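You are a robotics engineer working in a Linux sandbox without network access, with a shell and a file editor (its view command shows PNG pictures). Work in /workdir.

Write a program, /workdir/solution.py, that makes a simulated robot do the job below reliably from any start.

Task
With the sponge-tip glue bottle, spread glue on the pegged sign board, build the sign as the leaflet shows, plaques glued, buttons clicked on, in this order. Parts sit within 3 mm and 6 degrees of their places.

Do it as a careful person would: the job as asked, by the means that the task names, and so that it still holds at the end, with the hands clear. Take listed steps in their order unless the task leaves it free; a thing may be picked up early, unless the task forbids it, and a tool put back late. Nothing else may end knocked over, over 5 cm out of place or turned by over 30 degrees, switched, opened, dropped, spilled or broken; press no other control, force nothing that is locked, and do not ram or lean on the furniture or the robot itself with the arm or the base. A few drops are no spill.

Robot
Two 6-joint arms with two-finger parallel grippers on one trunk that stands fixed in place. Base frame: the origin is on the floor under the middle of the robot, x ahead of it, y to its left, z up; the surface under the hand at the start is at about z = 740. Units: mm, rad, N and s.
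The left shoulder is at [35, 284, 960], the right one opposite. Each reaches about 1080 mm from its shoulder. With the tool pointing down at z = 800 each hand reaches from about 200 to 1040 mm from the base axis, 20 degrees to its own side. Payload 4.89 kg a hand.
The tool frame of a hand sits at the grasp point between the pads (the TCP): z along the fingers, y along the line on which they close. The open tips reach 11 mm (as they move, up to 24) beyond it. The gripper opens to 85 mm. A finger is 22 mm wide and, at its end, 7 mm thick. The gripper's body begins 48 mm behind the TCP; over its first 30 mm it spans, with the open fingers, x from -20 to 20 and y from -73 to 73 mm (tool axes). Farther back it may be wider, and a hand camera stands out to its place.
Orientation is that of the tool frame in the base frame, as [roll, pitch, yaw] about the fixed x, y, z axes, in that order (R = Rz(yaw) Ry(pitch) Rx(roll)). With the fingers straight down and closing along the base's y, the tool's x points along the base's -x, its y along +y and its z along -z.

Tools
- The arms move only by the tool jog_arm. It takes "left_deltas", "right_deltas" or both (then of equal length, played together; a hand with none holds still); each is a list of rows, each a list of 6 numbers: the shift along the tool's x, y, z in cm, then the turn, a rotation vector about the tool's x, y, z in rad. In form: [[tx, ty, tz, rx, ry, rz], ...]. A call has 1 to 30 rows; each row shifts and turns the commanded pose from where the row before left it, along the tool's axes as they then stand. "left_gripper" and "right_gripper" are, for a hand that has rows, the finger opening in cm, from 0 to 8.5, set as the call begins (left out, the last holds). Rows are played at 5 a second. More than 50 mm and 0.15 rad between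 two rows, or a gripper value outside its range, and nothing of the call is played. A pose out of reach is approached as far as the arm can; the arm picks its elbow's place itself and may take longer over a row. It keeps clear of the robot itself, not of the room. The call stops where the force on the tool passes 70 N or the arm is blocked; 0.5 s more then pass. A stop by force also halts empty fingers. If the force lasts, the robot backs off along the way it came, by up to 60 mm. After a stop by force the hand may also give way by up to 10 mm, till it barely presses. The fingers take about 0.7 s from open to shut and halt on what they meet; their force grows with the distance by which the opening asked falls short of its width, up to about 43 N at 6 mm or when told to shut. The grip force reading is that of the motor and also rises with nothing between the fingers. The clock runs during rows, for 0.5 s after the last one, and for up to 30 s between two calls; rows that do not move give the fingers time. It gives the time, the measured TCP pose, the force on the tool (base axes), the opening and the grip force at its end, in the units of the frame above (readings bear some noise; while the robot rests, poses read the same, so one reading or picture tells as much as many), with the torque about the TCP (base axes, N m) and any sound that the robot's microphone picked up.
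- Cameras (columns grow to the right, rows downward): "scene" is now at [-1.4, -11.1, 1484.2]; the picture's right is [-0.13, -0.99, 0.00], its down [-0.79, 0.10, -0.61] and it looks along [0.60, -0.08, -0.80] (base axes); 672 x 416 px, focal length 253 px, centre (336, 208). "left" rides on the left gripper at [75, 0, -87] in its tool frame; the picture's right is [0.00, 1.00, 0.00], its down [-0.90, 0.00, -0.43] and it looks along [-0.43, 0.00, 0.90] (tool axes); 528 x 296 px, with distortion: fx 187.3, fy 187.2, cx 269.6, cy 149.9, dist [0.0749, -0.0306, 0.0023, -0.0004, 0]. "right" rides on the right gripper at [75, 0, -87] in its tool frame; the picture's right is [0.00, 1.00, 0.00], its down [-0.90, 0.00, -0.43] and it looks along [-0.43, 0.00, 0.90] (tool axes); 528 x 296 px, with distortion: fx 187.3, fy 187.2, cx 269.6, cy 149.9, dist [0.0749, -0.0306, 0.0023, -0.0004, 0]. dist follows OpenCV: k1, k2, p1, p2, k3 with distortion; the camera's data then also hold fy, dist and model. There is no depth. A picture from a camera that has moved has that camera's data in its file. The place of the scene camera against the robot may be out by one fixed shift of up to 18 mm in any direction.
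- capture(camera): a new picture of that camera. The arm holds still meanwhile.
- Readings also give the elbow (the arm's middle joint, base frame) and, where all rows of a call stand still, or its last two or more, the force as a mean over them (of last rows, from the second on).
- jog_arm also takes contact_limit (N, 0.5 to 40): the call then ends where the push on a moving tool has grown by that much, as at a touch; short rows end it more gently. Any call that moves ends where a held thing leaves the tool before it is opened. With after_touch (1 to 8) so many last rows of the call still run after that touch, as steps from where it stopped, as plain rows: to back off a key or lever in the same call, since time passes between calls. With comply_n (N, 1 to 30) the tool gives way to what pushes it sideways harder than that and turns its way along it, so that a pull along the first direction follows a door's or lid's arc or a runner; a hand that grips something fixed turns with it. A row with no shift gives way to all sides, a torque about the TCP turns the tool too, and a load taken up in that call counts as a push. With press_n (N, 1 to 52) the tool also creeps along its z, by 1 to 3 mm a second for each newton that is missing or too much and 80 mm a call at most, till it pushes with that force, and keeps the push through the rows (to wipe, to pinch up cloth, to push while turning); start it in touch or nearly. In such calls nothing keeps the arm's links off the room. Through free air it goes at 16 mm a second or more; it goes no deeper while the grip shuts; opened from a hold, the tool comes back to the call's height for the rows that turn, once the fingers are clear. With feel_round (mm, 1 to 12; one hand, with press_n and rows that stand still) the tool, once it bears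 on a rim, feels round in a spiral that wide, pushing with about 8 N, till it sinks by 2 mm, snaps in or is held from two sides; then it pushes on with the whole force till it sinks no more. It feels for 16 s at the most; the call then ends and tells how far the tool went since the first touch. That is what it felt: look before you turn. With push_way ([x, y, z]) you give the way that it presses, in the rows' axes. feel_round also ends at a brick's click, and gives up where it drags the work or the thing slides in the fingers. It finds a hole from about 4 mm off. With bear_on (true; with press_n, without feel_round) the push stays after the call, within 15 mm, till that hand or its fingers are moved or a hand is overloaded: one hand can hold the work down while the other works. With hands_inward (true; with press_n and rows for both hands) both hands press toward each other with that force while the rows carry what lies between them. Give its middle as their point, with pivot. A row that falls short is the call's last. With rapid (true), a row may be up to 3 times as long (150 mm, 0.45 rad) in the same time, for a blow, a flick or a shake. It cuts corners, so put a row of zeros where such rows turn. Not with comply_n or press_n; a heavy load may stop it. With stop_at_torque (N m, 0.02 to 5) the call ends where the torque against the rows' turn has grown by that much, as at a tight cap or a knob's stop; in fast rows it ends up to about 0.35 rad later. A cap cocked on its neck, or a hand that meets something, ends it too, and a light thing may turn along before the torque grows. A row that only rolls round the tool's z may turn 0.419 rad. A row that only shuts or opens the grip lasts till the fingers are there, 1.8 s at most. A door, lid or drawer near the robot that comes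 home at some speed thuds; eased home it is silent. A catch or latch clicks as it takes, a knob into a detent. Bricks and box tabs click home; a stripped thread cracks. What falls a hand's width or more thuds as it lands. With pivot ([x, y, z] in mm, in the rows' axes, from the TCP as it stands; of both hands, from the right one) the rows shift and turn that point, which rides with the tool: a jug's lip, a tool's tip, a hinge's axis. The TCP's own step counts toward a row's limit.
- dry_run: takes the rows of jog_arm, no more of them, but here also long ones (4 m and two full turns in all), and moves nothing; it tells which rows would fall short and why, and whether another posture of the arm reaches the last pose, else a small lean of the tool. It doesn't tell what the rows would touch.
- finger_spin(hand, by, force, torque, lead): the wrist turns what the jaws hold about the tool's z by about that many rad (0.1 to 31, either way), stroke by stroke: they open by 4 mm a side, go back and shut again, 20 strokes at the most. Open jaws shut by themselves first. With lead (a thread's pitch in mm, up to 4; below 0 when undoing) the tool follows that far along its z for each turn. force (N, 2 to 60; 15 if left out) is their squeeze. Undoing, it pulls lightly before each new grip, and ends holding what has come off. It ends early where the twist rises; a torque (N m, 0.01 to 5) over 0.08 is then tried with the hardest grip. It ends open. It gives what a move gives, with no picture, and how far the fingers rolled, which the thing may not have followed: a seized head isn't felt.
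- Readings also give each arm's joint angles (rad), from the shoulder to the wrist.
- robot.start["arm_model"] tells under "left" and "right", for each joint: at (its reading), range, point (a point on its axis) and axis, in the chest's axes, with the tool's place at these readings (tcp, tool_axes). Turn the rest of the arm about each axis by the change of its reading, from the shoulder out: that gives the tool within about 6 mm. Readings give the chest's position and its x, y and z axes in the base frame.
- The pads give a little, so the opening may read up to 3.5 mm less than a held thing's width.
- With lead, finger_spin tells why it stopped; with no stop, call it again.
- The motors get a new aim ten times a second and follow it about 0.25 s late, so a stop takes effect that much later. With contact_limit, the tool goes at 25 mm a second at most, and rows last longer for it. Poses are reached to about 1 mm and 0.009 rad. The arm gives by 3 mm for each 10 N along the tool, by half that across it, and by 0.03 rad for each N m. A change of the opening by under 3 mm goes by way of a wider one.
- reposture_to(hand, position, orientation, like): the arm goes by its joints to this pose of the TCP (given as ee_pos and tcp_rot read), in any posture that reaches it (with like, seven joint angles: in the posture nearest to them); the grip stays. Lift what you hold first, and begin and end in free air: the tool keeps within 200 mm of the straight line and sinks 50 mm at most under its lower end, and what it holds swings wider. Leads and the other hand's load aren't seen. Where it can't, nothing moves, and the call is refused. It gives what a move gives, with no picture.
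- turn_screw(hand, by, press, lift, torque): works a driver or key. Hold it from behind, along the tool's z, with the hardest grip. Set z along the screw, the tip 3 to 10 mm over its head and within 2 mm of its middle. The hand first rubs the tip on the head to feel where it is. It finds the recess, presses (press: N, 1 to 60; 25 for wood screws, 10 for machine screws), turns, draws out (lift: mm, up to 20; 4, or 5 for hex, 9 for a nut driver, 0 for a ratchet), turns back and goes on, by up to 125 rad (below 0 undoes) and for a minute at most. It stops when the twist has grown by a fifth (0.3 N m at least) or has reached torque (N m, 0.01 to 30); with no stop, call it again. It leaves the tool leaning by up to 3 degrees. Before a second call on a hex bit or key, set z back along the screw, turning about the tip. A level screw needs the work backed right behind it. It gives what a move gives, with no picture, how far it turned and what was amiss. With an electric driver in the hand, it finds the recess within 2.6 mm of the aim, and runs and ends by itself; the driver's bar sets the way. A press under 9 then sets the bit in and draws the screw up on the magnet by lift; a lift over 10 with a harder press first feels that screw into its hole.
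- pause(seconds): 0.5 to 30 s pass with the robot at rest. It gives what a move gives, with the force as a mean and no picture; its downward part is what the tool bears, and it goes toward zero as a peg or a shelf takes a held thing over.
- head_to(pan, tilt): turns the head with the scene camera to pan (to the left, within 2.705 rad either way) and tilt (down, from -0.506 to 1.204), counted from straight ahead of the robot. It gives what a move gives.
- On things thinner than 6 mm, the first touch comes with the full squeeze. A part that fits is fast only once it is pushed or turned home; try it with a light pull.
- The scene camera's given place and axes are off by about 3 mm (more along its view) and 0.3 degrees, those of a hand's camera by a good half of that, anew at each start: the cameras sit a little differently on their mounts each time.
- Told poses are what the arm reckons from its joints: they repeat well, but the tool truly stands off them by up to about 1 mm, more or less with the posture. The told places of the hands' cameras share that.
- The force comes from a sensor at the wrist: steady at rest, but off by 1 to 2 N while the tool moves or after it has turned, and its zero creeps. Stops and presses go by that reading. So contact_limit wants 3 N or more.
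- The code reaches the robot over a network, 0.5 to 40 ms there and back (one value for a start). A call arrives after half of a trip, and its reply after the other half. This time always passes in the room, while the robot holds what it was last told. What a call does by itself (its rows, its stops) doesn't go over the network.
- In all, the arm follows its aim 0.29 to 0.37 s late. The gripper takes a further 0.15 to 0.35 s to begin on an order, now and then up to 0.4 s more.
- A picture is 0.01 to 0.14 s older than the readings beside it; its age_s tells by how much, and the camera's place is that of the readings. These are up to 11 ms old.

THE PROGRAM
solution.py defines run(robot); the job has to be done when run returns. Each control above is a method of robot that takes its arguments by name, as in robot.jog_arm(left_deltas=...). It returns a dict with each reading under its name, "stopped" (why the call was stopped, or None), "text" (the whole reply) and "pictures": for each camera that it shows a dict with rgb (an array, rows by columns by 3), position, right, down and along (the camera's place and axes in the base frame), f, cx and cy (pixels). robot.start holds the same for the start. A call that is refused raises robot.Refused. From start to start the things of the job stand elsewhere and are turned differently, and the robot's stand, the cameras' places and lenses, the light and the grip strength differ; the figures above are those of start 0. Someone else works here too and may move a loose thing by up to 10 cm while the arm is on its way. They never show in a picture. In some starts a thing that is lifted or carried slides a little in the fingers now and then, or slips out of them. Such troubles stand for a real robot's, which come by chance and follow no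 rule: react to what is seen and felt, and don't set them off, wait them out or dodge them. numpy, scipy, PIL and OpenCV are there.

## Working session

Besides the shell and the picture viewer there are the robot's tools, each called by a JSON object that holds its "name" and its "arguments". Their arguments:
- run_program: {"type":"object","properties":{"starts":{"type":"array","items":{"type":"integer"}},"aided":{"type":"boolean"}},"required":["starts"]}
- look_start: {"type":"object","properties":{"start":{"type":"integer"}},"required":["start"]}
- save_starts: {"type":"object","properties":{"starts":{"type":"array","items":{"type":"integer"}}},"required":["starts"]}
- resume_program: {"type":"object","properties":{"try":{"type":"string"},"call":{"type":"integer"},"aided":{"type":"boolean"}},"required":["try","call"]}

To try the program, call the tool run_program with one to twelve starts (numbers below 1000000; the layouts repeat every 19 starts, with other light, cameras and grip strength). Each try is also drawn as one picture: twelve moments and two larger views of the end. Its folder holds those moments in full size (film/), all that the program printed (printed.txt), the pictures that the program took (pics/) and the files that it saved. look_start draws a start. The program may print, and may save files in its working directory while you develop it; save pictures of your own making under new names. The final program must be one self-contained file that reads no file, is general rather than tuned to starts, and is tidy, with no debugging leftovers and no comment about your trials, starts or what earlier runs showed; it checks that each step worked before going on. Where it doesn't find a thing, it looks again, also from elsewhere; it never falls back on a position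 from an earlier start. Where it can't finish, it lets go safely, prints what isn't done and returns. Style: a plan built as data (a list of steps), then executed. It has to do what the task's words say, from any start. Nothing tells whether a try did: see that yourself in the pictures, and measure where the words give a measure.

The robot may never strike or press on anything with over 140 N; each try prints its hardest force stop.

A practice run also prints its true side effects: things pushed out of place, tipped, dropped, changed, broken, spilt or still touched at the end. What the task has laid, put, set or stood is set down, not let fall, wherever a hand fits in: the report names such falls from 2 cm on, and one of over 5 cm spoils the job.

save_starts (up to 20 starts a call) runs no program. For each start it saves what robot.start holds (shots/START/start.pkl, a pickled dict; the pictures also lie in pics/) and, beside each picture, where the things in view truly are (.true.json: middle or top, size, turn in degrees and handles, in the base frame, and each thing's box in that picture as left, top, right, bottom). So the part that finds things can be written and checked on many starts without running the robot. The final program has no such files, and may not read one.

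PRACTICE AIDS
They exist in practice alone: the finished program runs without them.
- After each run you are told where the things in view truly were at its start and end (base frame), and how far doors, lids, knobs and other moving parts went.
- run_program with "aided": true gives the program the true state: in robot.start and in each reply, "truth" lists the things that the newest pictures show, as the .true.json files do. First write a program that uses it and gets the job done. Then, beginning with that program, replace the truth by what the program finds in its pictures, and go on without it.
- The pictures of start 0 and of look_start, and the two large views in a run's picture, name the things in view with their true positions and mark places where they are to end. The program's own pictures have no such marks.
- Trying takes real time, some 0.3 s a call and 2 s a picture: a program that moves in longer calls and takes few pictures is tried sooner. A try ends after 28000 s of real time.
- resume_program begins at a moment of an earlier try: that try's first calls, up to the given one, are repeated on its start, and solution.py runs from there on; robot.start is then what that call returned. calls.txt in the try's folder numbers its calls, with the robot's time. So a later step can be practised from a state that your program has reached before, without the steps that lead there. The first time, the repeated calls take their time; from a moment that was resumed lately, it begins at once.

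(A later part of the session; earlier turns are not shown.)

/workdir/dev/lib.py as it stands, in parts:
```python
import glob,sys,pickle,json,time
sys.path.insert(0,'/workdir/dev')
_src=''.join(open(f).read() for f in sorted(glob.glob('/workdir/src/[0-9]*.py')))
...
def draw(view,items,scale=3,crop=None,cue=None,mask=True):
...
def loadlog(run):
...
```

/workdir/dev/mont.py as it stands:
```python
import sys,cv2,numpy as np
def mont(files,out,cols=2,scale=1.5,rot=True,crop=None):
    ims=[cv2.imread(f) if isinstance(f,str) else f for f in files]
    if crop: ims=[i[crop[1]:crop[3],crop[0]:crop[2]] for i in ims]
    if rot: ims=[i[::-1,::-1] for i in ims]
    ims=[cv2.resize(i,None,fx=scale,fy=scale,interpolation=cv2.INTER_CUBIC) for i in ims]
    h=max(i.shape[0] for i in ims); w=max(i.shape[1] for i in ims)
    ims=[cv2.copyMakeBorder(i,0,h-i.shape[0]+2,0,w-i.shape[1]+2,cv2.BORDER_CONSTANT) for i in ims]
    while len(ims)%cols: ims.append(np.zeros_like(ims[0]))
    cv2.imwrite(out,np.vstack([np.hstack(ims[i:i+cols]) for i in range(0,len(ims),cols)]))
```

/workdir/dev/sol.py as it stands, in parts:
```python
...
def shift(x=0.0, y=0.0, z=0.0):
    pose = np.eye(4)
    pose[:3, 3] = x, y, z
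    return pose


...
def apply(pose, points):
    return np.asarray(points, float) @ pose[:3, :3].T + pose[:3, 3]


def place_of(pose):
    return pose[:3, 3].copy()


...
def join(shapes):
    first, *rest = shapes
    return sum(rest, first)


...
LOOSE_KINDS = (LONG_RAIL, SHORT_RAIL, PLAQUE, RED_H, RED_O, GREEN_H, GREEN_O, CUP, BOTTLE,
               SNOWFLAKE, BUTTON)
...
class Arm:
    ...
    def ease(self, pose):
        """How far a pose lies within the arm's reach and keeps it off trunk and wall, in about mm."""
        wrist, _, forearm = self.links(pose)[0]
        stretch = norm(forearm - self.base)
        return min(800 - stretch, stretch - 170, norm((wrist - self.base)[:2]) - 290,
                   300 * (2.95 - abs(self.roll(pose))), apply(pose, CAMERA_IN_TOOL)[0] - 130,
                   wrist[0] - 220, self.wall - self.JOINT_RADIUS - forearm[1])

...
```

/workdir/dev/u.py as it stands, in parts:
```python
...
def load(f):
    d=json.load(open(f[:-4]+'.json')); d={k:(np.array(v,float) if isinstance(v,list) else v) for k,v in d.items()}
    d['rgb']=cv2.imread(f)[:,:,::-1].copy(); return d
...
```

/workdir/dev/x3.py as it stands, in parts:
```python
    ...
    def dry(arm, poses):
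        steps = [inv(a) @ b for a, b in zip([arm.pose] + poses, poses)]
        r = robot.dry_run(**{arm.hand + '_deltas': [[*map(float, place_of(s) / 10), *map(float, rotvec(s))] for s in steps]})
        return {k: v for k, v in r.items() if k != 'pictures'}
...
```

```bash
cd /workdir && cat > /tmp/a.py <<'E'
import sys,re; sys.path.insert(0,'/workdir/dev')
from lib import *
from collections import Counter
O=pickle.load(open('runs/016_start17/dry.pkl','rb'))
print(O[0][-1]); print(O[-1][-1]['text'])
C=Counter(re.sub(r'[-\d.]+','#',o[-1]['text'])[:260] for o in O)
for k,n in C.most_common(14): print(n,k)
E
python3 /tmp/a.py
```

```text
{'stopped': None, 'text': "right hand would fall short: row 2 (row 2: the arm would meet the robot's body; short by 48.0 mm and 0.0 rad; no clear posture reaches the last pose from here)", 'right hand would fall short': "row 2 (row 2: the arm would meet the robot's body; short by 48.0 mm and 0.0 rad; no clear posture reaches the last pose from here)", 'truth': [{'name': 'sponge-tip glue bottle', 'centre': [288.0, -182.0, 795.0], 'size': [33.0, 33.0, 98.0], 'yaw': 140.0, 'tilt': 0, 'foot_top_z': [746.0, 844.0]}, {'name': 'pegged sign board', 'centre': [385.0, -45.0, 761.0], 'size': [160.0, 310.0, 42.0], 'yaw': -90.0, 'tilt': 0, 'foot_top_z': [740.0, 782.0]}, {'name': 'gingham plaque', 'centre': [526.0, 361.0, 750.0], 'size': [116.0, 58.0, 8.0], 'yaw': -58.0, 'tilt': 0, 'foot_top_z': [746.0, 754.0]}, {'name': 'drilled red h letter', 'centre': [322.0, 374.0, 751.0], 'size': [44.0, 48.0, 12.0], 'yaw': 179.0, 'tilt': 13, 'foot_top_z': [740.0, 762.0]}, {'name': 'drilled red o letter', 'centre': [512.0, 197.0, 752.0], 'size': [44.0, 48.0, 12.0], 'yaw': -172.0, 'tilt': 0, 'foot_top_z': [746.0, 758.0]}, {'name': 'gingham plaque', 'centre': [345.0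, 287.0, 750.0], 'size': [116.0, 58.0, 8.0], 'yaw': 1.0, 'tilt': 0, 'foot_top_z': [746.0, 754.0]}, {'name': 'drilled green h letter', 'centre': [313.0, 111.0, 752.0], 'size': [44.0, 48.0, 12.0], 'yaw': 118.0, 'tilt': 0, 'foot_top_z': [746.0, 758.0]}, {'name': 'drilled green o letter', 'centre': [260.0, 199.0, 752.0], 'size': [44.0, 48.0, 12.0], 'yaw': -103.0, 'tilt': 0, 'foot_top_z': [746.0, 758.0]}, {'name': 'gingham plaque', 'centre': [232.0, 351.0, 748.0], 'size': [116.0, 58.0, 8.0], 'yaw': 75.0, 'tilt': 6, 'foot_top_z': [740.0, 757.0]}, {'name': 'drilled red h letter', 'centre': [491.0, 83.0, 752.0], 'size': [44.0, 48.0, 12.0], 'yaw': -99.0, 'tilt': 0, 'foot_top_z': [746.0, 758.0]}, {'name': 'drilled red o letter', 'centre': [407.0, 90.0, 752.0], 'size': [44.0, 48.0, 12.0], 'yaw': 124.0, 'tilt': 0, 'foot_top_z': [746.0, 758.0]}, {'name': 'long frame rail', 'centre': [396.0, -355.0, 756.0], 'size': [16.0, 310.0, 20.0], 'yaw': -90.0, 'tilt': 0, 'foot_top_z': [746.0, 766.0]}, {'name': 'short frame rail', 'centre': [314.0, -305.0, 756.0], 'size': [126.0, 16.0, 20.0], 'yaw': 0.0, 'tilt': 0, 'foot_top_z': [746.0, 766.0]}, {'name': 'gold snowflake', 'centre': [531.0, -154.0, 749.0], 'size': [29.0, 28.0, 10.0], 'yaw': 5.0, 'tilt': 19, 'foot_top_z': [740.0, 759.0]}, {'name': 'long frame rail', 'centre': [421.0, -406.0, 756.0], 'size': [16.0, 310.0, 20.0], 'yaw': 97.0, 'tilt': 0, 'foot_top_z': [746.0, 766.0]}, {'name': 'short frame rail', 'centre': [539.0, -323.0, 756.0], 'size': [126.0, 16.0, 20.0], 'yaw': 1.0, 'tilt': 0, 'foot_top_z': [746.0, 766.0]}]}
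every row is in reach
517 every row is in reach
53 left hand would fall short: row #, # (row #: the arm would meet the robot's body; short by # mm and # rad; no clear posture reaches the last pose from here)
47 right hand would fall short: row #, # (row #: the arm would meet the other arm; short by # mm and # rad; no clear posture reaches the last pose from here)
45 left hand would fall short: row # (row #: the arm would meet the robot's body; short by # mm and # rad; no clear posture reaches the last pose from here)
36 left hand would fall short: row # (row #: the arm would meet the robot's body; short by # mm and # rad; no clear posture reaches the last pose from here; it does with the tool turned by [#, #, #] rad about the base axes)
23 left hand would fall short: row #, # (row #: the arm would meet the robot's body; short by # mm and # rad; another posture of the arm reaches the last pose)
21 right hand would fall short: row #, # (row #: the arm would meet the other arm; short by # mm and # rad; no clear posture reaches the last pose from here; it does with the tool turned by [#, #, #] rad about the base axes)
19 right hand would fall short: row # (row #: the arm would meet the robot's body; short by # mm and # rad; no clear posture reaches the last pose from here)
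16 left hand would fall short: row #, # (row #: the arm would meet the robot's body; short by # mm and # rad; no clear posture reaches the last pose from here; it does with the tool turned by [#, #, #] rad about the base axes)
14 right hand would fall short: row #, # (row #: joint # at its end (# is at the shoulder); short by # mm and # rad; no clear posture reaches the last pose from here)
12 right hand would fall short: row #, # (row #: joint # at its end (# is at the shoulder); short by # mm and # rad; no clear posture reaches the last pose from here; it does with the tool turned by [#, #, #] rad about the base axes)
10 right hand would fall short: row # (row #: the arm would meet the robot's body; short by # mm and # rad; no clear posture reaches the last pose from here; it does with the tool turned by [#, #, #] rad about the base axes)
10 right hand would fall short: row # (row #: the arm would meet the other arm; short by # mm and # rad; no clear posture reaches the last pose from here; it does with the tool turned by [#, #, #] rad about the base axes)
5 left hand would fall short: row # (row #: the arm would meet the robot's body; short by # mm and # rad; another posture of the arm reaches the last pose)
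```

```bash
cd /workdir && cat > dev/reach.py <<'E'
import sys,re; sys.path.insert(0,'/workdir/dev')
from lib import *
O=pickle.load(open('runs/016_start17/dry.pkl','rb'))
class R: start=pickle.load(open('shots/17/start.pkl','rb'))
A={h:Arm(R,h) for h in('left','right')}
for a in A.values(): a.wall=5000
D={}
for h,x,y,yaw,tilt,g,r in O:
    t=r['text']; c='.' if 'every row' in t else 'b' if 'body' in t else 'a' if 'other arm' in t else 'j' if 'at its end' in t else 'r'
    ok=min(A[h].ease(g),A[h].ease(shift(z=70)@g))>3
    D[h,tilt,x,y,yaw]=(c.upper() if c!='.' else '.') if ok else (c if c!='.' else '+')
for h,tilts in(('right',(0,.3)),('left',(0,.3,.6))):
    print(h,tilts,'cols y=0,150,250,330,390,450,510')
    for x in (170, 200, 230, 260, 290, 320, 380, 450):
        print(x,' | '.join(' '.join(''.join(D[h,t,x,y,w] for w in(0,1.57,-1.57)) for y in (0, 150, 250, 330, 390, 450, 510)) for t in tilts))
if len(sys.argv)>1: print({re.search(r'joint \d',r['text']).group(0) for *_,r in O if 'at its end' in r['text']}, R.start['arm_model']['right']['range'], R.start['arm_model']['right']['point'])
E
python3 dev/reach.py 1
```

```text
right (0, 0.3) cols y=0,150,250,330,390,450,510
170 bbb bba aaa aaa aaa aaa abb | bbb bbb aaa aaa aaa aaa aaa
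200 +bb +bb aaa aaa aaa abb ajj | +bb +bb aaa aaa aaa aaa aaa
230 ... ... ABB AAA AAA ABB jjj | +bb +bb abb aaa aaa aaa aaa
260 ... ... ... ... ... ... jjj | ... ... ... A.. ... AAA AAA
290 ... ... ... ... ... +++ jjj | ... ... ... ... ... ... ...
320 ... ... ... ... ... +++ jjj | ... ... ... ... ... ... ...
380 ... ... ... ... ... jjj jjj | ... ... ... ... ... ... +++
450 ... ... ... ... +++ jjj jjj | ... ... ... ... ... ... jjj
left (0, 0.3, 0.6) cols y=0,150,250,330,390,450,510
170 bbb bbb bbb bbb bbb bbb bbb | bbb bbb bbb bbb bbb bbb bbb | bbb bbb bBB bbb bbb bbb bbb
200 +bb +bb bbb bbb bbb bbb bbb | +bb .BB +bb bbb bbb bbb bbb | .BB .BB .BB .BB +bb +bb .BB
230 ... .BB bbb bbb bbb bbb bbb | ... ... ... bbb bbb bbb bbb | ... ... ... ... ... ... ...
260 ... ... bbb bbb bbb bbb bbb | ... ... ... +++ +++ +++ +++ | ... ... ... ... ... ... ...
290 ... ... +++ bbb bbb bbb bbb | ... ... ... ... ... ... ... | ... ... ... ... ... ... ...
320 ... ... ... +++ bbb bbb +bb | ... ... ... ... ... ... ... | ... ... ... ... ... ... ...
380 ... ... ... ... ... ... ... | ... ... ... ... ... ... ... | ... ... ... ... ... ... ...
450 ... ... ... ... ... ... ... | ... ... ... ... ... ... ... | ... ... ... ... ... ... ...
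{'joint 3'} [[-2.96706, 2.96706], [-1.65806, 1.95477], [0.0, 0.0], [0.03491, 2.86234], [-1.15192, 4.76475], [-2.96706, 2.96706], [-3.05433, 3.05433]] [[60.0, -420.0, 0.0], [92.1, -285.8, 0.0], [92.1, -285.8, 0.0], [171.0, -439.4, 409.8], [544.0, -528.6, 328.5], [573.5, -405.1, 328.5], [670.8, -428.3, 228.5]]
```

```bash
cd /workdir && tail -22 runs/015_start3/trace.txt | cut -c1-220; for s in 0 4 5 6 9 17; do echo == $s; grep -E 'SETBACK|TRUTH' runs/015_start$s/trace.txt | grep -v 'too little' | cut -c1-150 | head -4; done
cat > dev/moves.py <<'E'
"""moves.py RUN... : true moves of things between consecutive sightings"""
import sys,glob,pickle,numpy as np
for run in sys.argv[1:]:
  for d in sorted(glob.glob(f'/workdir/runs/{run}')):
    L=pickle.load(open(d+'/log.pkl','rb')); seen=[]; n=-1
    for k,c in L:
        if k!='view': continue
        n+=1
        for t in c['truth'] or ():
            p=np.array(t['centre'])
            if not any(a==t['name'] and np.linalg.norm(p-b)<4 for a,b in seen):
                seen.append((t['name'],p))
                if n>20 and np.linalg.norm(p-c['tool'][:3,3])>75 and t['foot_top_z'][0]<750: print(d.split('_')[-1],n,t['name'],p,t['yaw'],t['tilt'])
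E
python3 dev/moves.py '015*'
```

```text
   . 572.50 l 5 {'rapid': True} 85.00 at [662.6 277.4 891.7] err [-0.14  0.19 -0.86  4.13  3.4   0.67] F [3.6, -1.8, 0.6] w 85.30  
SURVEY 104 112 board [491.36 -39.97 752.97] leaf [715.61 -82.64 741.81] 0.86 long rail 0.83; long rail 0.77; short rail 0.73; short rail 0.69; plaque 0.84; plaque 0.78; plaque 0.77; red H 0.85; red H 0.82; red O 0.86; re
 choose right [ 674.37 -205.61  789.65] merit 8.46 hold [-0.  0. 25.] w 33 tilt 1.26 room 56.68
   . 586.60 l 8 {'rapid': True} None at [ 479.3  366.6 1290.3] err [-0.7   1.6   0.3  -1.59 -3.   -0.6 ] F [-0.7, 0.2, 0.0] w 85.30  
   . 589.20 r 9 {'rapid': True} 85.00 at [ 642.4 -149.7  908.3] err [-1.98  0.36 -0.12  1.34  7.56  0.02] F [0.0, -0.1, 0.8] w 85.30  
   . 590.50 r 3 {'rapid': True} 85.00 at [ 644.6 -260.   910.7] err [ 0.27  0.03 -0.13  2.33 -1.44  1.03] F [0.4, 0.5, 0.4] w 85.30  
 refit glue bottle [112, 113] True [0.73 0.71 0.68 0.67 0.67] col 0.48 moved [ 0.8  -1.6  -1.38 21.96  0.36 -1.21] z 788.26 tilt 0.63 0.01
 choose right [ 675.18 -207.21  788.26] merit 8.50 hold [-0.  0. 25.] w 33 tilt 0.01 room 55.88
   . 592.60 r 5 {'rapid': True} 47.00 at [ 675.3 -207.4  871.6] err [ 0.13 -0.19 -0.14 -6.62 -0.82  1.06] F [-0.2, 0.3, 0.0] w 47.20  
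 refit glue bottle [112, 113, 114] True [0.7  0.69 0.69 0.68 0.68] col 0.45 moved [-0.15 -0.01  0.    0.03 -0.14 -1.13] z 788.27 tilt 0.44 0.02
   . 594.60 r 6 {} None at [ 674.8 -207.4  867.1] err [-0.21 -0.18 -0.5   1.53 -1.68  1.2 ] F [0.6, 0.2, 0.7] w 47.20   settle x1
   . 598.10 r 14 {'contact_limit': 6} None at [ 675.1 -207.2  814.8] err [ 0.3   0.2   1.53 -0.    0.    2.  ] F [-0.3, 0.5, 0.2] w 47.20  
   . 600.10 r 1 {} 0 at [ 675.1 -207.2  814.9] err [0.  0.  0.1 0.  0.  0. ] F [-0.5, 0.8, 0.3] w 32.30  
   . 601.20 r 2 {} None at [ 674.8 -207.1  824.4] err [-0.3  0.1 -0.5  0.   0.   0. ] F [-0.9, 0.1, -1.2] w 32.30  
   . 604.00 r 10 {'rapid': True} None at [418.9 -86.2 860.7] err [ 0.54  0.63  0.09  0.01  3.59 -3.14] F [-0.7, 2.9, -3.1] w 32.30  
TRUTH surprise 115 short frame rail [ 565. -211.  756.] -58.00 0
 load glue bottle 115 [0.37 0.66] change [  4.21  -0.3    2.83   4.99 -33.27  -0.12] loose [  4.21  -0.3    2.83   4.99 -33.27  -0.12]
 board 115 0.84 0.76 [ 0.22 -0.24  0.39]
   . 606.00 r 6 {} None at [418.3 -81.5 855.4] err [-0.15  0.42  0.12  3.28 -5.57  1.47] F [-1.8, 2.5, -2.2] w 32.30   settle x1
   . 606.90 r 1 {} None at [418.3 -81.7 845.4] err [ 0.   -0.2   0.   -0.    2.18 -0.07] F [-1.3, 3.2, -2.9] w 32.30  
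   . 608.40 r 8 {'contact_limit': 3} None at [418.2 -81.6 838.6] err [-0.1   0.1  15.2   2.   -2.18  0.06] F [0.2, -0.7, 1.3] w 32.30 stopped in row 5 (right hand): TOUCH 
SETBACK the sponge didn't meet the board view 115 [0.66 0.84 0.84] ['execute', 'execute', 'spread_glue', '<genexpr>', 'stroke']
== 0
SETBACK stopped in row 10 (left hand): the held thing left the tool; the commanded pose is now the measured one view 76 [0.89 0.88 0.63] ['thread', 't
TRUTH surprise 77 drilled red h letter [465. 194. 752.] -100.00 0
== 4
SETBACK the red O doesn't stay where it was seen view 114 [0.1  0.15 0.18] ['execute', 'execute', 'mount', 'fetch', 'take']
SETBACK the red O doesn't stay where it was seen view 138 [0.11 0.18 0.14] ['execute', 'execute', 'mount', 'fetch', 'take']
SETBACK the red O doesn't stay where it was seen view 164 [0.17 0.15 0.15] ['execute', 'execute', 'mount', 'fetch', 'take']
SETBACK the red O doesn't stay where it was seen view 190 [0.09 0.15 0.14] ['execute', 'execute', 'mount', 'fetch', 'take']
== 5
SETBACK the plaque doesn't stay where it was seen view 80 [0.71 0.71 0.71] ['execute', 'execute', 'mount', 'fetch', 'take']
SETBACK the plaque doesn't stay where it was seen view 94 [0.71 0.7  0.71] ['execute', 'execute', 'mount', 'fetch', 'take']
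SETBACK the plaque doesn't stay where it was seen view 107 [0.71 0.71 0.33] ['execute', 'execute', 'mount', 'fetch', 'take']
SETBACK the plaque doesn't stay where it was seen view 119 [0.71 0.71 0.71] ['execute', 'execute', 'mount', 'fetch', 'take']
== 6
SETBACK no hand can get at the plaque view 47 [0.69 0.64 0.83] ['mount', 'fetch', 'take', 'choose']
SETBACK no hand can get at the plaque view 55 [0.52 0.64 0.45] ['mount', 'fetch', 'take', 'choose']
SETBACK no hand can get at the plaque view 65 [0.63 0.94 0.28] ['mount', 'fetch', 'take', 'choose']
SETBACK no hand can get at the plaque view 74 [0.45 0.31 0.44] ['mount', 'fetch', 'take', 'choose']
== 9
SETBACK out of reach view 66 [0.84 0.4  0.31] ['look_from', 'travel', 'follow', '_play2', 'play']
SETBACK no hand can get at the plaque view 122 [0.82 0.83 0.85] ['mount', 'fetch', 'take', 'choose']
== 17
TRUTH surprise 68 gingham plaque [370. 211. 750.] 0.00 0
SETBACK no hand can get at the plaque view 80 [0.64 0.59 0.76] ['mount', 'fetch', 'take', 'choose']
SETBACK no hand can get at the plaque view 90 [0.93 0.53 0.69] ['mount', 'fetch', 'take', 'choose']
SETBACK no hand can get at the plaque view 100 [0.71 0.31 0.32] ['mount', 'fetch', 'take', 'choose']
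start0 37 sponge-tip glue bottle [ 576. -194.  795.] -171.0 0
start0 77 drilled red h letter [465. 194. 752.] -100.0 0
start17 68 gingham plaque [370. 211. 750.] 0.0 0
start3 115 short frame rail [ 565. -211.  756.] -58.0 0
start6 37 sponge-tip glue bottle [ 475. -194.  795.] 169.0 0
start8 40 sponge-tip glue bottle [ 725. -253.  756.] 90.0 90
```

```bash
cd /workdir && grep -B7 -A12 -m1 SETBACK runs/015_start0/trace.txt | cut -c1-200; grep -A1 'SETBACK out of' runs/015_start9/trace.txt | cut -c1-400; cat > /tmp/a.py <<'E'
import sys; sys.path.insert(0,'/workdir/dev')
from lib import *
V,L=loadlog('015_start3')
for i in (100,110,112,113,114,115): print(i,[(t['centre'],t['yaw'],t['tilt']) for t in V[i].c['truth'] if 'short' in t['name'] or 'snow' in t['name'] or 'glue' in t['name']])
print([(n,place_of(p)) for n,p in [e for k,e in L if k=='survey'][-1]['loose'] if 'short' in n or 'snow' in n or 'bottle' in n])
mont([draw(V[i],[],scale=1.5,mask=False) for i in (112,113,114,115)],'v/a.png',2,1)
V,L=loadlog('015_start17')
for i in range(63,71): print(i,V[i].c['hand'],place_of(V[i].tool),[(t['centre'],t['yaw'],t['tilt']) for t in V[i].c['truth'] if 'plaq' in t['name']])
E
rm -f v/a.png; python3 /tmp/a.py
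```

```text
 choose left [414.57 233.87 746.22] merit 8.13 hold [-12.     0.    19.31] w 48 tilt 0.00 room 5.89
   . 418.60 l 8 {'rapid': True} 53.89 at [411.8 222.6 788.2] err [-0.01  0.41 -0.03  5.67  2.36  0.59] F [0.2, 0.4, 0.1] w 54.00  
 refit red H [74, 75, 76] True [0.83 0.83 0.89 0.88 0.63] col 0.73 moved [-0.08 -0.11  0.04  0.03  0.04  0.19] z 746.27 tilt 0.51 0.00
   . 420.60 l 6 {} None at [412.1 222.5 784. ] err [ 0.36  0.42 -0.2  -2.61  2.19  4.39] F [-0.1, 0.3, -0.1] w 54.00   settle x1
   . 422.30 l 5 {'contact_limit': 6} None at [411.8 222.5 765.8] err [-0.3  -0.    0.22 -0.    0.    0.  ] F [-0.1, -0.3, 0.3] w 54.00  
   . 424.20 l 1 {} 0 at [411.8 222.5 765.7] err [ 0.   0.  -0.1 -0.   0.   0. ] F [-0.1, -0.2, 0.0] w 48.00  
   . 425.30 l 2 {} None at [411.7 222.4 775.9] err [-0.1 -0.1  0.2 -0.   0.   0. ] F [-0.2, -0.1, -1.0] w 48.00  
SETBACK stopped in row 10 (left hand): the held thing left the tool; the commanded pose is now the measured one view 76 [0.89 0.88 0.63] ['thread', 'travel', 'follow', '_play2', 'play']
   . 427.90 l 10 {'rapid': True} None at [502.   -2.5 810.5] err [  5.77  21.9   -2.55   7.     0.36 -23.04] F [-0.1, -1.0, 0.3] w 0.00 stopped in row 10 (left hand): the held thing left the tool 
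   . 430.70 l 1 {} 5.00 at [502.7  -1.  810.4] err [ 0.  0.  0. -0. -0.  0.] F [-0.1, -0.2, -0.1] w 6.00  
   . 432.00 l 3 {} None at [502.4  -0.9 845.8] err [-0.3  0.1  0.4 -0.  -0.   0. ] F [0.3, -0.3, -0.9] w 6.00  
   . 433.20 l 3 {} None at [502.3  -0.7 879.6] err [-0.1  0.2 -0.4 -0.  -0.   0. ] F [-0.1, 0.1, -0.3] w 6.00  
   . 435.60 l 8 {'rapid': True} 85.00 at [770.8  50.6 892.5] err [-0.14  0.8  -0.06 -0.97  0.61 -1.2 ] F [1.0, -3.1, -0.5] w 85.20  
TRUTH surprise 77 drilled red h letter [465. 194. 752.] -100.00 0
   . 437.80 l 7 {'rapid': True} 85.00 at [540.9 289.4 892.2] err [-0.04 -0.4  -0.36 -0.83 -1.6   2.14] F [1.8, -4.0, -0.4] w 85.20  
   . 439.50 l 5 {'rapid': True} 85.00 at [760.2 278.6 892.5] err [-0.74 -1.2  -0.06 -0.14  1.06  1.45] F [1.4, -2.9, -0.8] w 85.20  
   . 442.10 l 9 {'rapid': True} None at [ 480.6  365.8 1290.3] err [ 0.7   1.    0.2  -3.59  0.   -1.59] F [1.1, -3.1, 0.0] w 85.20  
   . 444.70 r 9 {'rapid': True} 85.00 at [570.5 -90.4 891.9] err [-0.44 -0.2  -0.66 -0.81  0.7  -4.27] F [1.5, -0.5, -0.5] w 85.20  
   . 446.50 r 5 {'rapid': True} 85.00 at [ 541.7 -330.4  893. ] err [ 0.76 -0.2   0.44  2.48  2.5   2.36] F [1.5, 0.4, -0.4] w 85.20  
   . 448.20 r 5 {'rapid': True} 85.00 at [ 611.5 -519.9  892.7] err [ 0.56  0.3   0.14 -2.48 -2.5   3.82] F [1.1, 0.3, -0.4] w 85.20  
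SETBACK out of reach view 66 [0.84 0.4  0.31] ['look_from', 'travel', 'follow', '_play2', 'play']
   . 311.80 l 4 {'rapid': True} 85.00 at [ 238.3 -287.   909. ] err [ 6.01 15.68 -0.1   2.76 -0.3  -0.03] F [0.3, 0.0, 0.0] w 85.20  {'left hand out of reach, approached as far as the arm can': 'row 3 (row 3: the arm would meet the other arm; short by 17.0 mm and 0.0 rad)'}
100 [([418.0, 6.0, 831.0], -117.0, 1), ([367.0, -292.0, 756.0], -83.0, 0), ([548.0, -282.0, 751.0], -179.0, 0), ([604.0, -209.0, 756.0], -94.0, 0)]
110 [([674.0, -207.0, 789.0], 153.0, 0), ([367.0, -292.0, 756.0], -83.0, 0), ([548.0, -282.0, 751.0], -179.0, 0), ([604.0, -209.0, 756.0], -94.0, 0)]
112 [([674.0, -207.0, 789.0], 153.0, 0), ([367.0, -292.0, 756.0], -83.0, 0), ([548.0, -282.0, 751.0], -179.0, 0), ([604.0, -209.0, 756.0], -94.0, 0)]
113 [([674.0, -207.0, 789.0], 153.0, 0), ([367.0, -292.0, 756.0], -83.0, 0), ([548.0, -282.0, 751.0], -179.0, 0), ([604.0, -209.0, 756.0], -94.0, 0)]
114 [([674.0, -207.0, 789.0], 153.0, 0), ([367.0, -292.0, 756.0], -83.0, 0), ([548.0, -282.0, 751.0], -179.0, 0), ([604.0, -209.0, 756.0], -94.0, 0)]
115 [([419.0, -87.0, 825.0], -117.0, 0), ([367.0, -292.0, 756.0], -83.0, 0), ([548.0, -282.0, 751.0], -179.0, 0), ([565.0, -211.0, 756.0], -58.0, 0)]
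[('short rail', array([ 367.52, -292.49,  755.71])), ('short rail', array([ 604.79, -209.36,  755.71])), ('bottle stand', array([ 476.53, -195.59,  760.11])), ('glue bottle', array([ 674.37, -205.61,  789.65])), ('snowflake', array([ 529.7 , -207.62,  751.18])), ('snowflake', array([ 548.65, -282.48,  751.27]))]
63 left [ 287.2 -181.2  862.3] [([526.0, 361.0, 750.0], -58.0, 0), ([345.0, 287.0, 750.0], 1.0, 0), ([232.0, 351.0, 748.0], 75.0, 6)]
64 left [ 320.3 -128.1  915.5] [([526.0, 361.0, 750.0], -58.0, 0), ([345.0, 287.0, 750.0], 1.0, 0), ([232.0, 351.0, 748.0], 75.0, 6)]
65 left [ 234.4 -221.1  915.8] [([526.0, 361.0, 750.0], -58.0, 0), ([345.0, 287.0, 750.0], 1.0, 0), ([232.0, 351.0, 748.0], 75.0, 6)]
66 right [384.9 343.1 863.3] [([526.0, 361.0, 750.0], -58.0, 0), ([345.0, 287.0, 750.0], 1.0, 0), ([232.0, 351.0, 748.0], 75.0, 6)]
67 right [388.2 232.8 861.9] [([526.0, 361.0, 750.0], -58.0, 0), ([345.0, 287.0, 750.0], 1.0, 0), ([232.0, 351.0, 748.0], 75.0, 6)]
68 right [330.  286.5 785.7] [([526.0, 361.0, 750.0], -58.0, 0), ([370.0, 211.0, 750.0], 0.0, 0), ([232.0, 351.0, 748.0], 75.0, 6)]
69 right [356.3 326.2 902.6] [([526.0, 361.0, 750.0], -58.0, 0), ([370.0, 209.0, 750.0], 0.0, 0), ([232.0, 351.0, 748.0], 75.0, 6)]
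70 right [466.2 246.4 903.3] [([526.0, 361.0, 750.0], -58.0, 0), ([370.0, 209.0, 750.0], 0.0, 0), ([232.0, 351.0, 748.0], 75.0, 6)]
```

View /workdir/v/a.png

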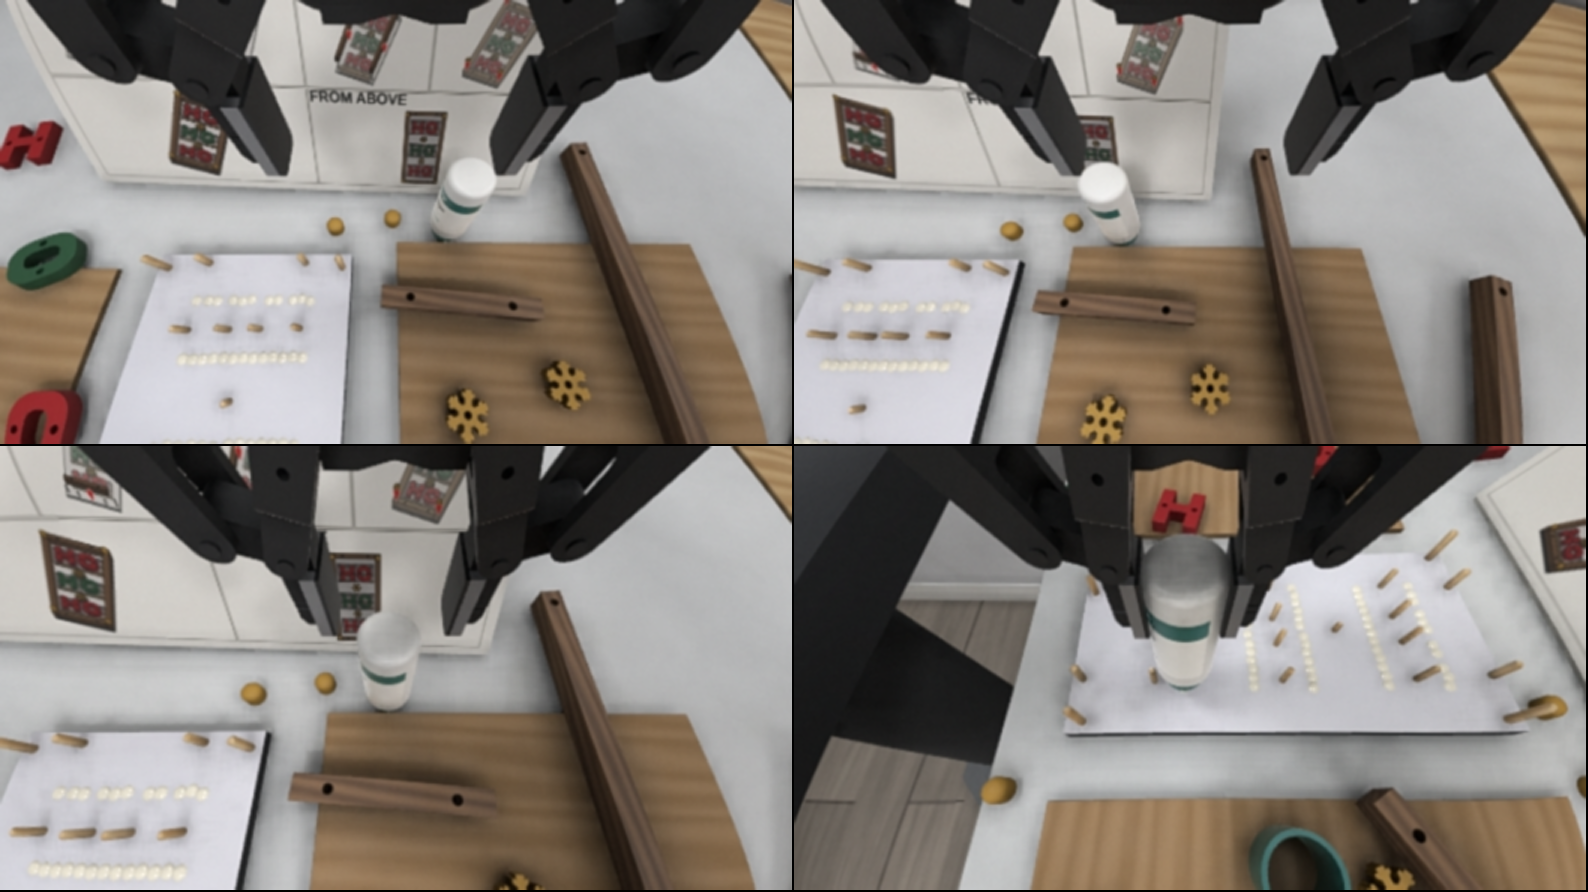

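```bash
cd /workdir
cat dev/x2.py; cat > /tmp/a.py <<'E'
import sys; sys.path.insert(0,'/workdir/dev')
from lib import *
ims=[]
for s in (0,3,4,5,6,8,9,13,17):
    V,L=loadlog(f'015_start{s}'); e=[e for k,e in L if k=='survey'][0]; m=e['middle']
    im=np.zeros((160,310,3),np.uint8); p=((e['mats'][:,:2]-m+(270,610))/4).astype(int); im[p[:,0],p[:,1]]=160
    K={k.name:k for k in LOOSE_KINDS}
    for n,P in e['loose']:
        p=np.clip(((apply(P,K[n].cloud)[:,:2]-m+(270,610))/4).astype(int),0,(159,309)); im[p[:,0],p[:,1]]=(0,255,0) if 'glue' in n else (0,0,255)
    ims.append(im)
    T={t['name']:t for f in glob.glob(f'shots/{s}/pics/*.true.json') for t in json.load(open(f))['things'] if 'board' in t['name']}
    for v in list.__iter__(V):
        for t in v['truth']:
            if 'board' in t['name']: T[t['name']]=t
    print(s,[(n[:5],np.array(t['centre'][:2])-np.rint(m),t['size'][:2],t['yaw']) for n,t in T.items() if 'peg' not in n])
mont(ims,'v/a.png',3,1.6)
E
rm -f v/a.png; python3 /tmp/a.py
```

```text
def pull(j,y):
    a=j.left; tool=j.board@shift(0,y,8-6+tip_reach(58))@FINGERS_DOWN
    tool=max((tool,tool@turn(z=PI)),key=a.ease)
    j.travel(a,shift(z=35)@tool,66); a.settle(shift(z=25)@tool,[(0,0,20)],.6); a.touch_down(25,6,4); a.grip(0)
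    z=a.pose[2,3]; f0=a.reply['left_ft_force'][2]; out=[]
    for k in range(4):
        a.go(shift(z=1.5)@a.pose,contact_limit=20); r=a.read(a.robot.pause(seconds=.5)); out.append((round(a.pose[2,3]-z,1),round(r['left_ft_force'][2]-f0,1)))
    v=a.look(); print(y,r['t'],out,[(t['name'][:6],t['centre'][2],t['tilt']) for t in LOG[-1][1]['truth'] if 'board' in t['name'] or 'plaque' in t['name']])
    a.touch_down(8,8,1.5); j.let_go(a,6)
def bond(j):
    for y in (-94,0,94): pull(j,y)
def make_plan(): return [Step('bond',bond)]
0 []
3 []
4 []
5 []
6 []
8 []
9 []
13 []
17 []
```

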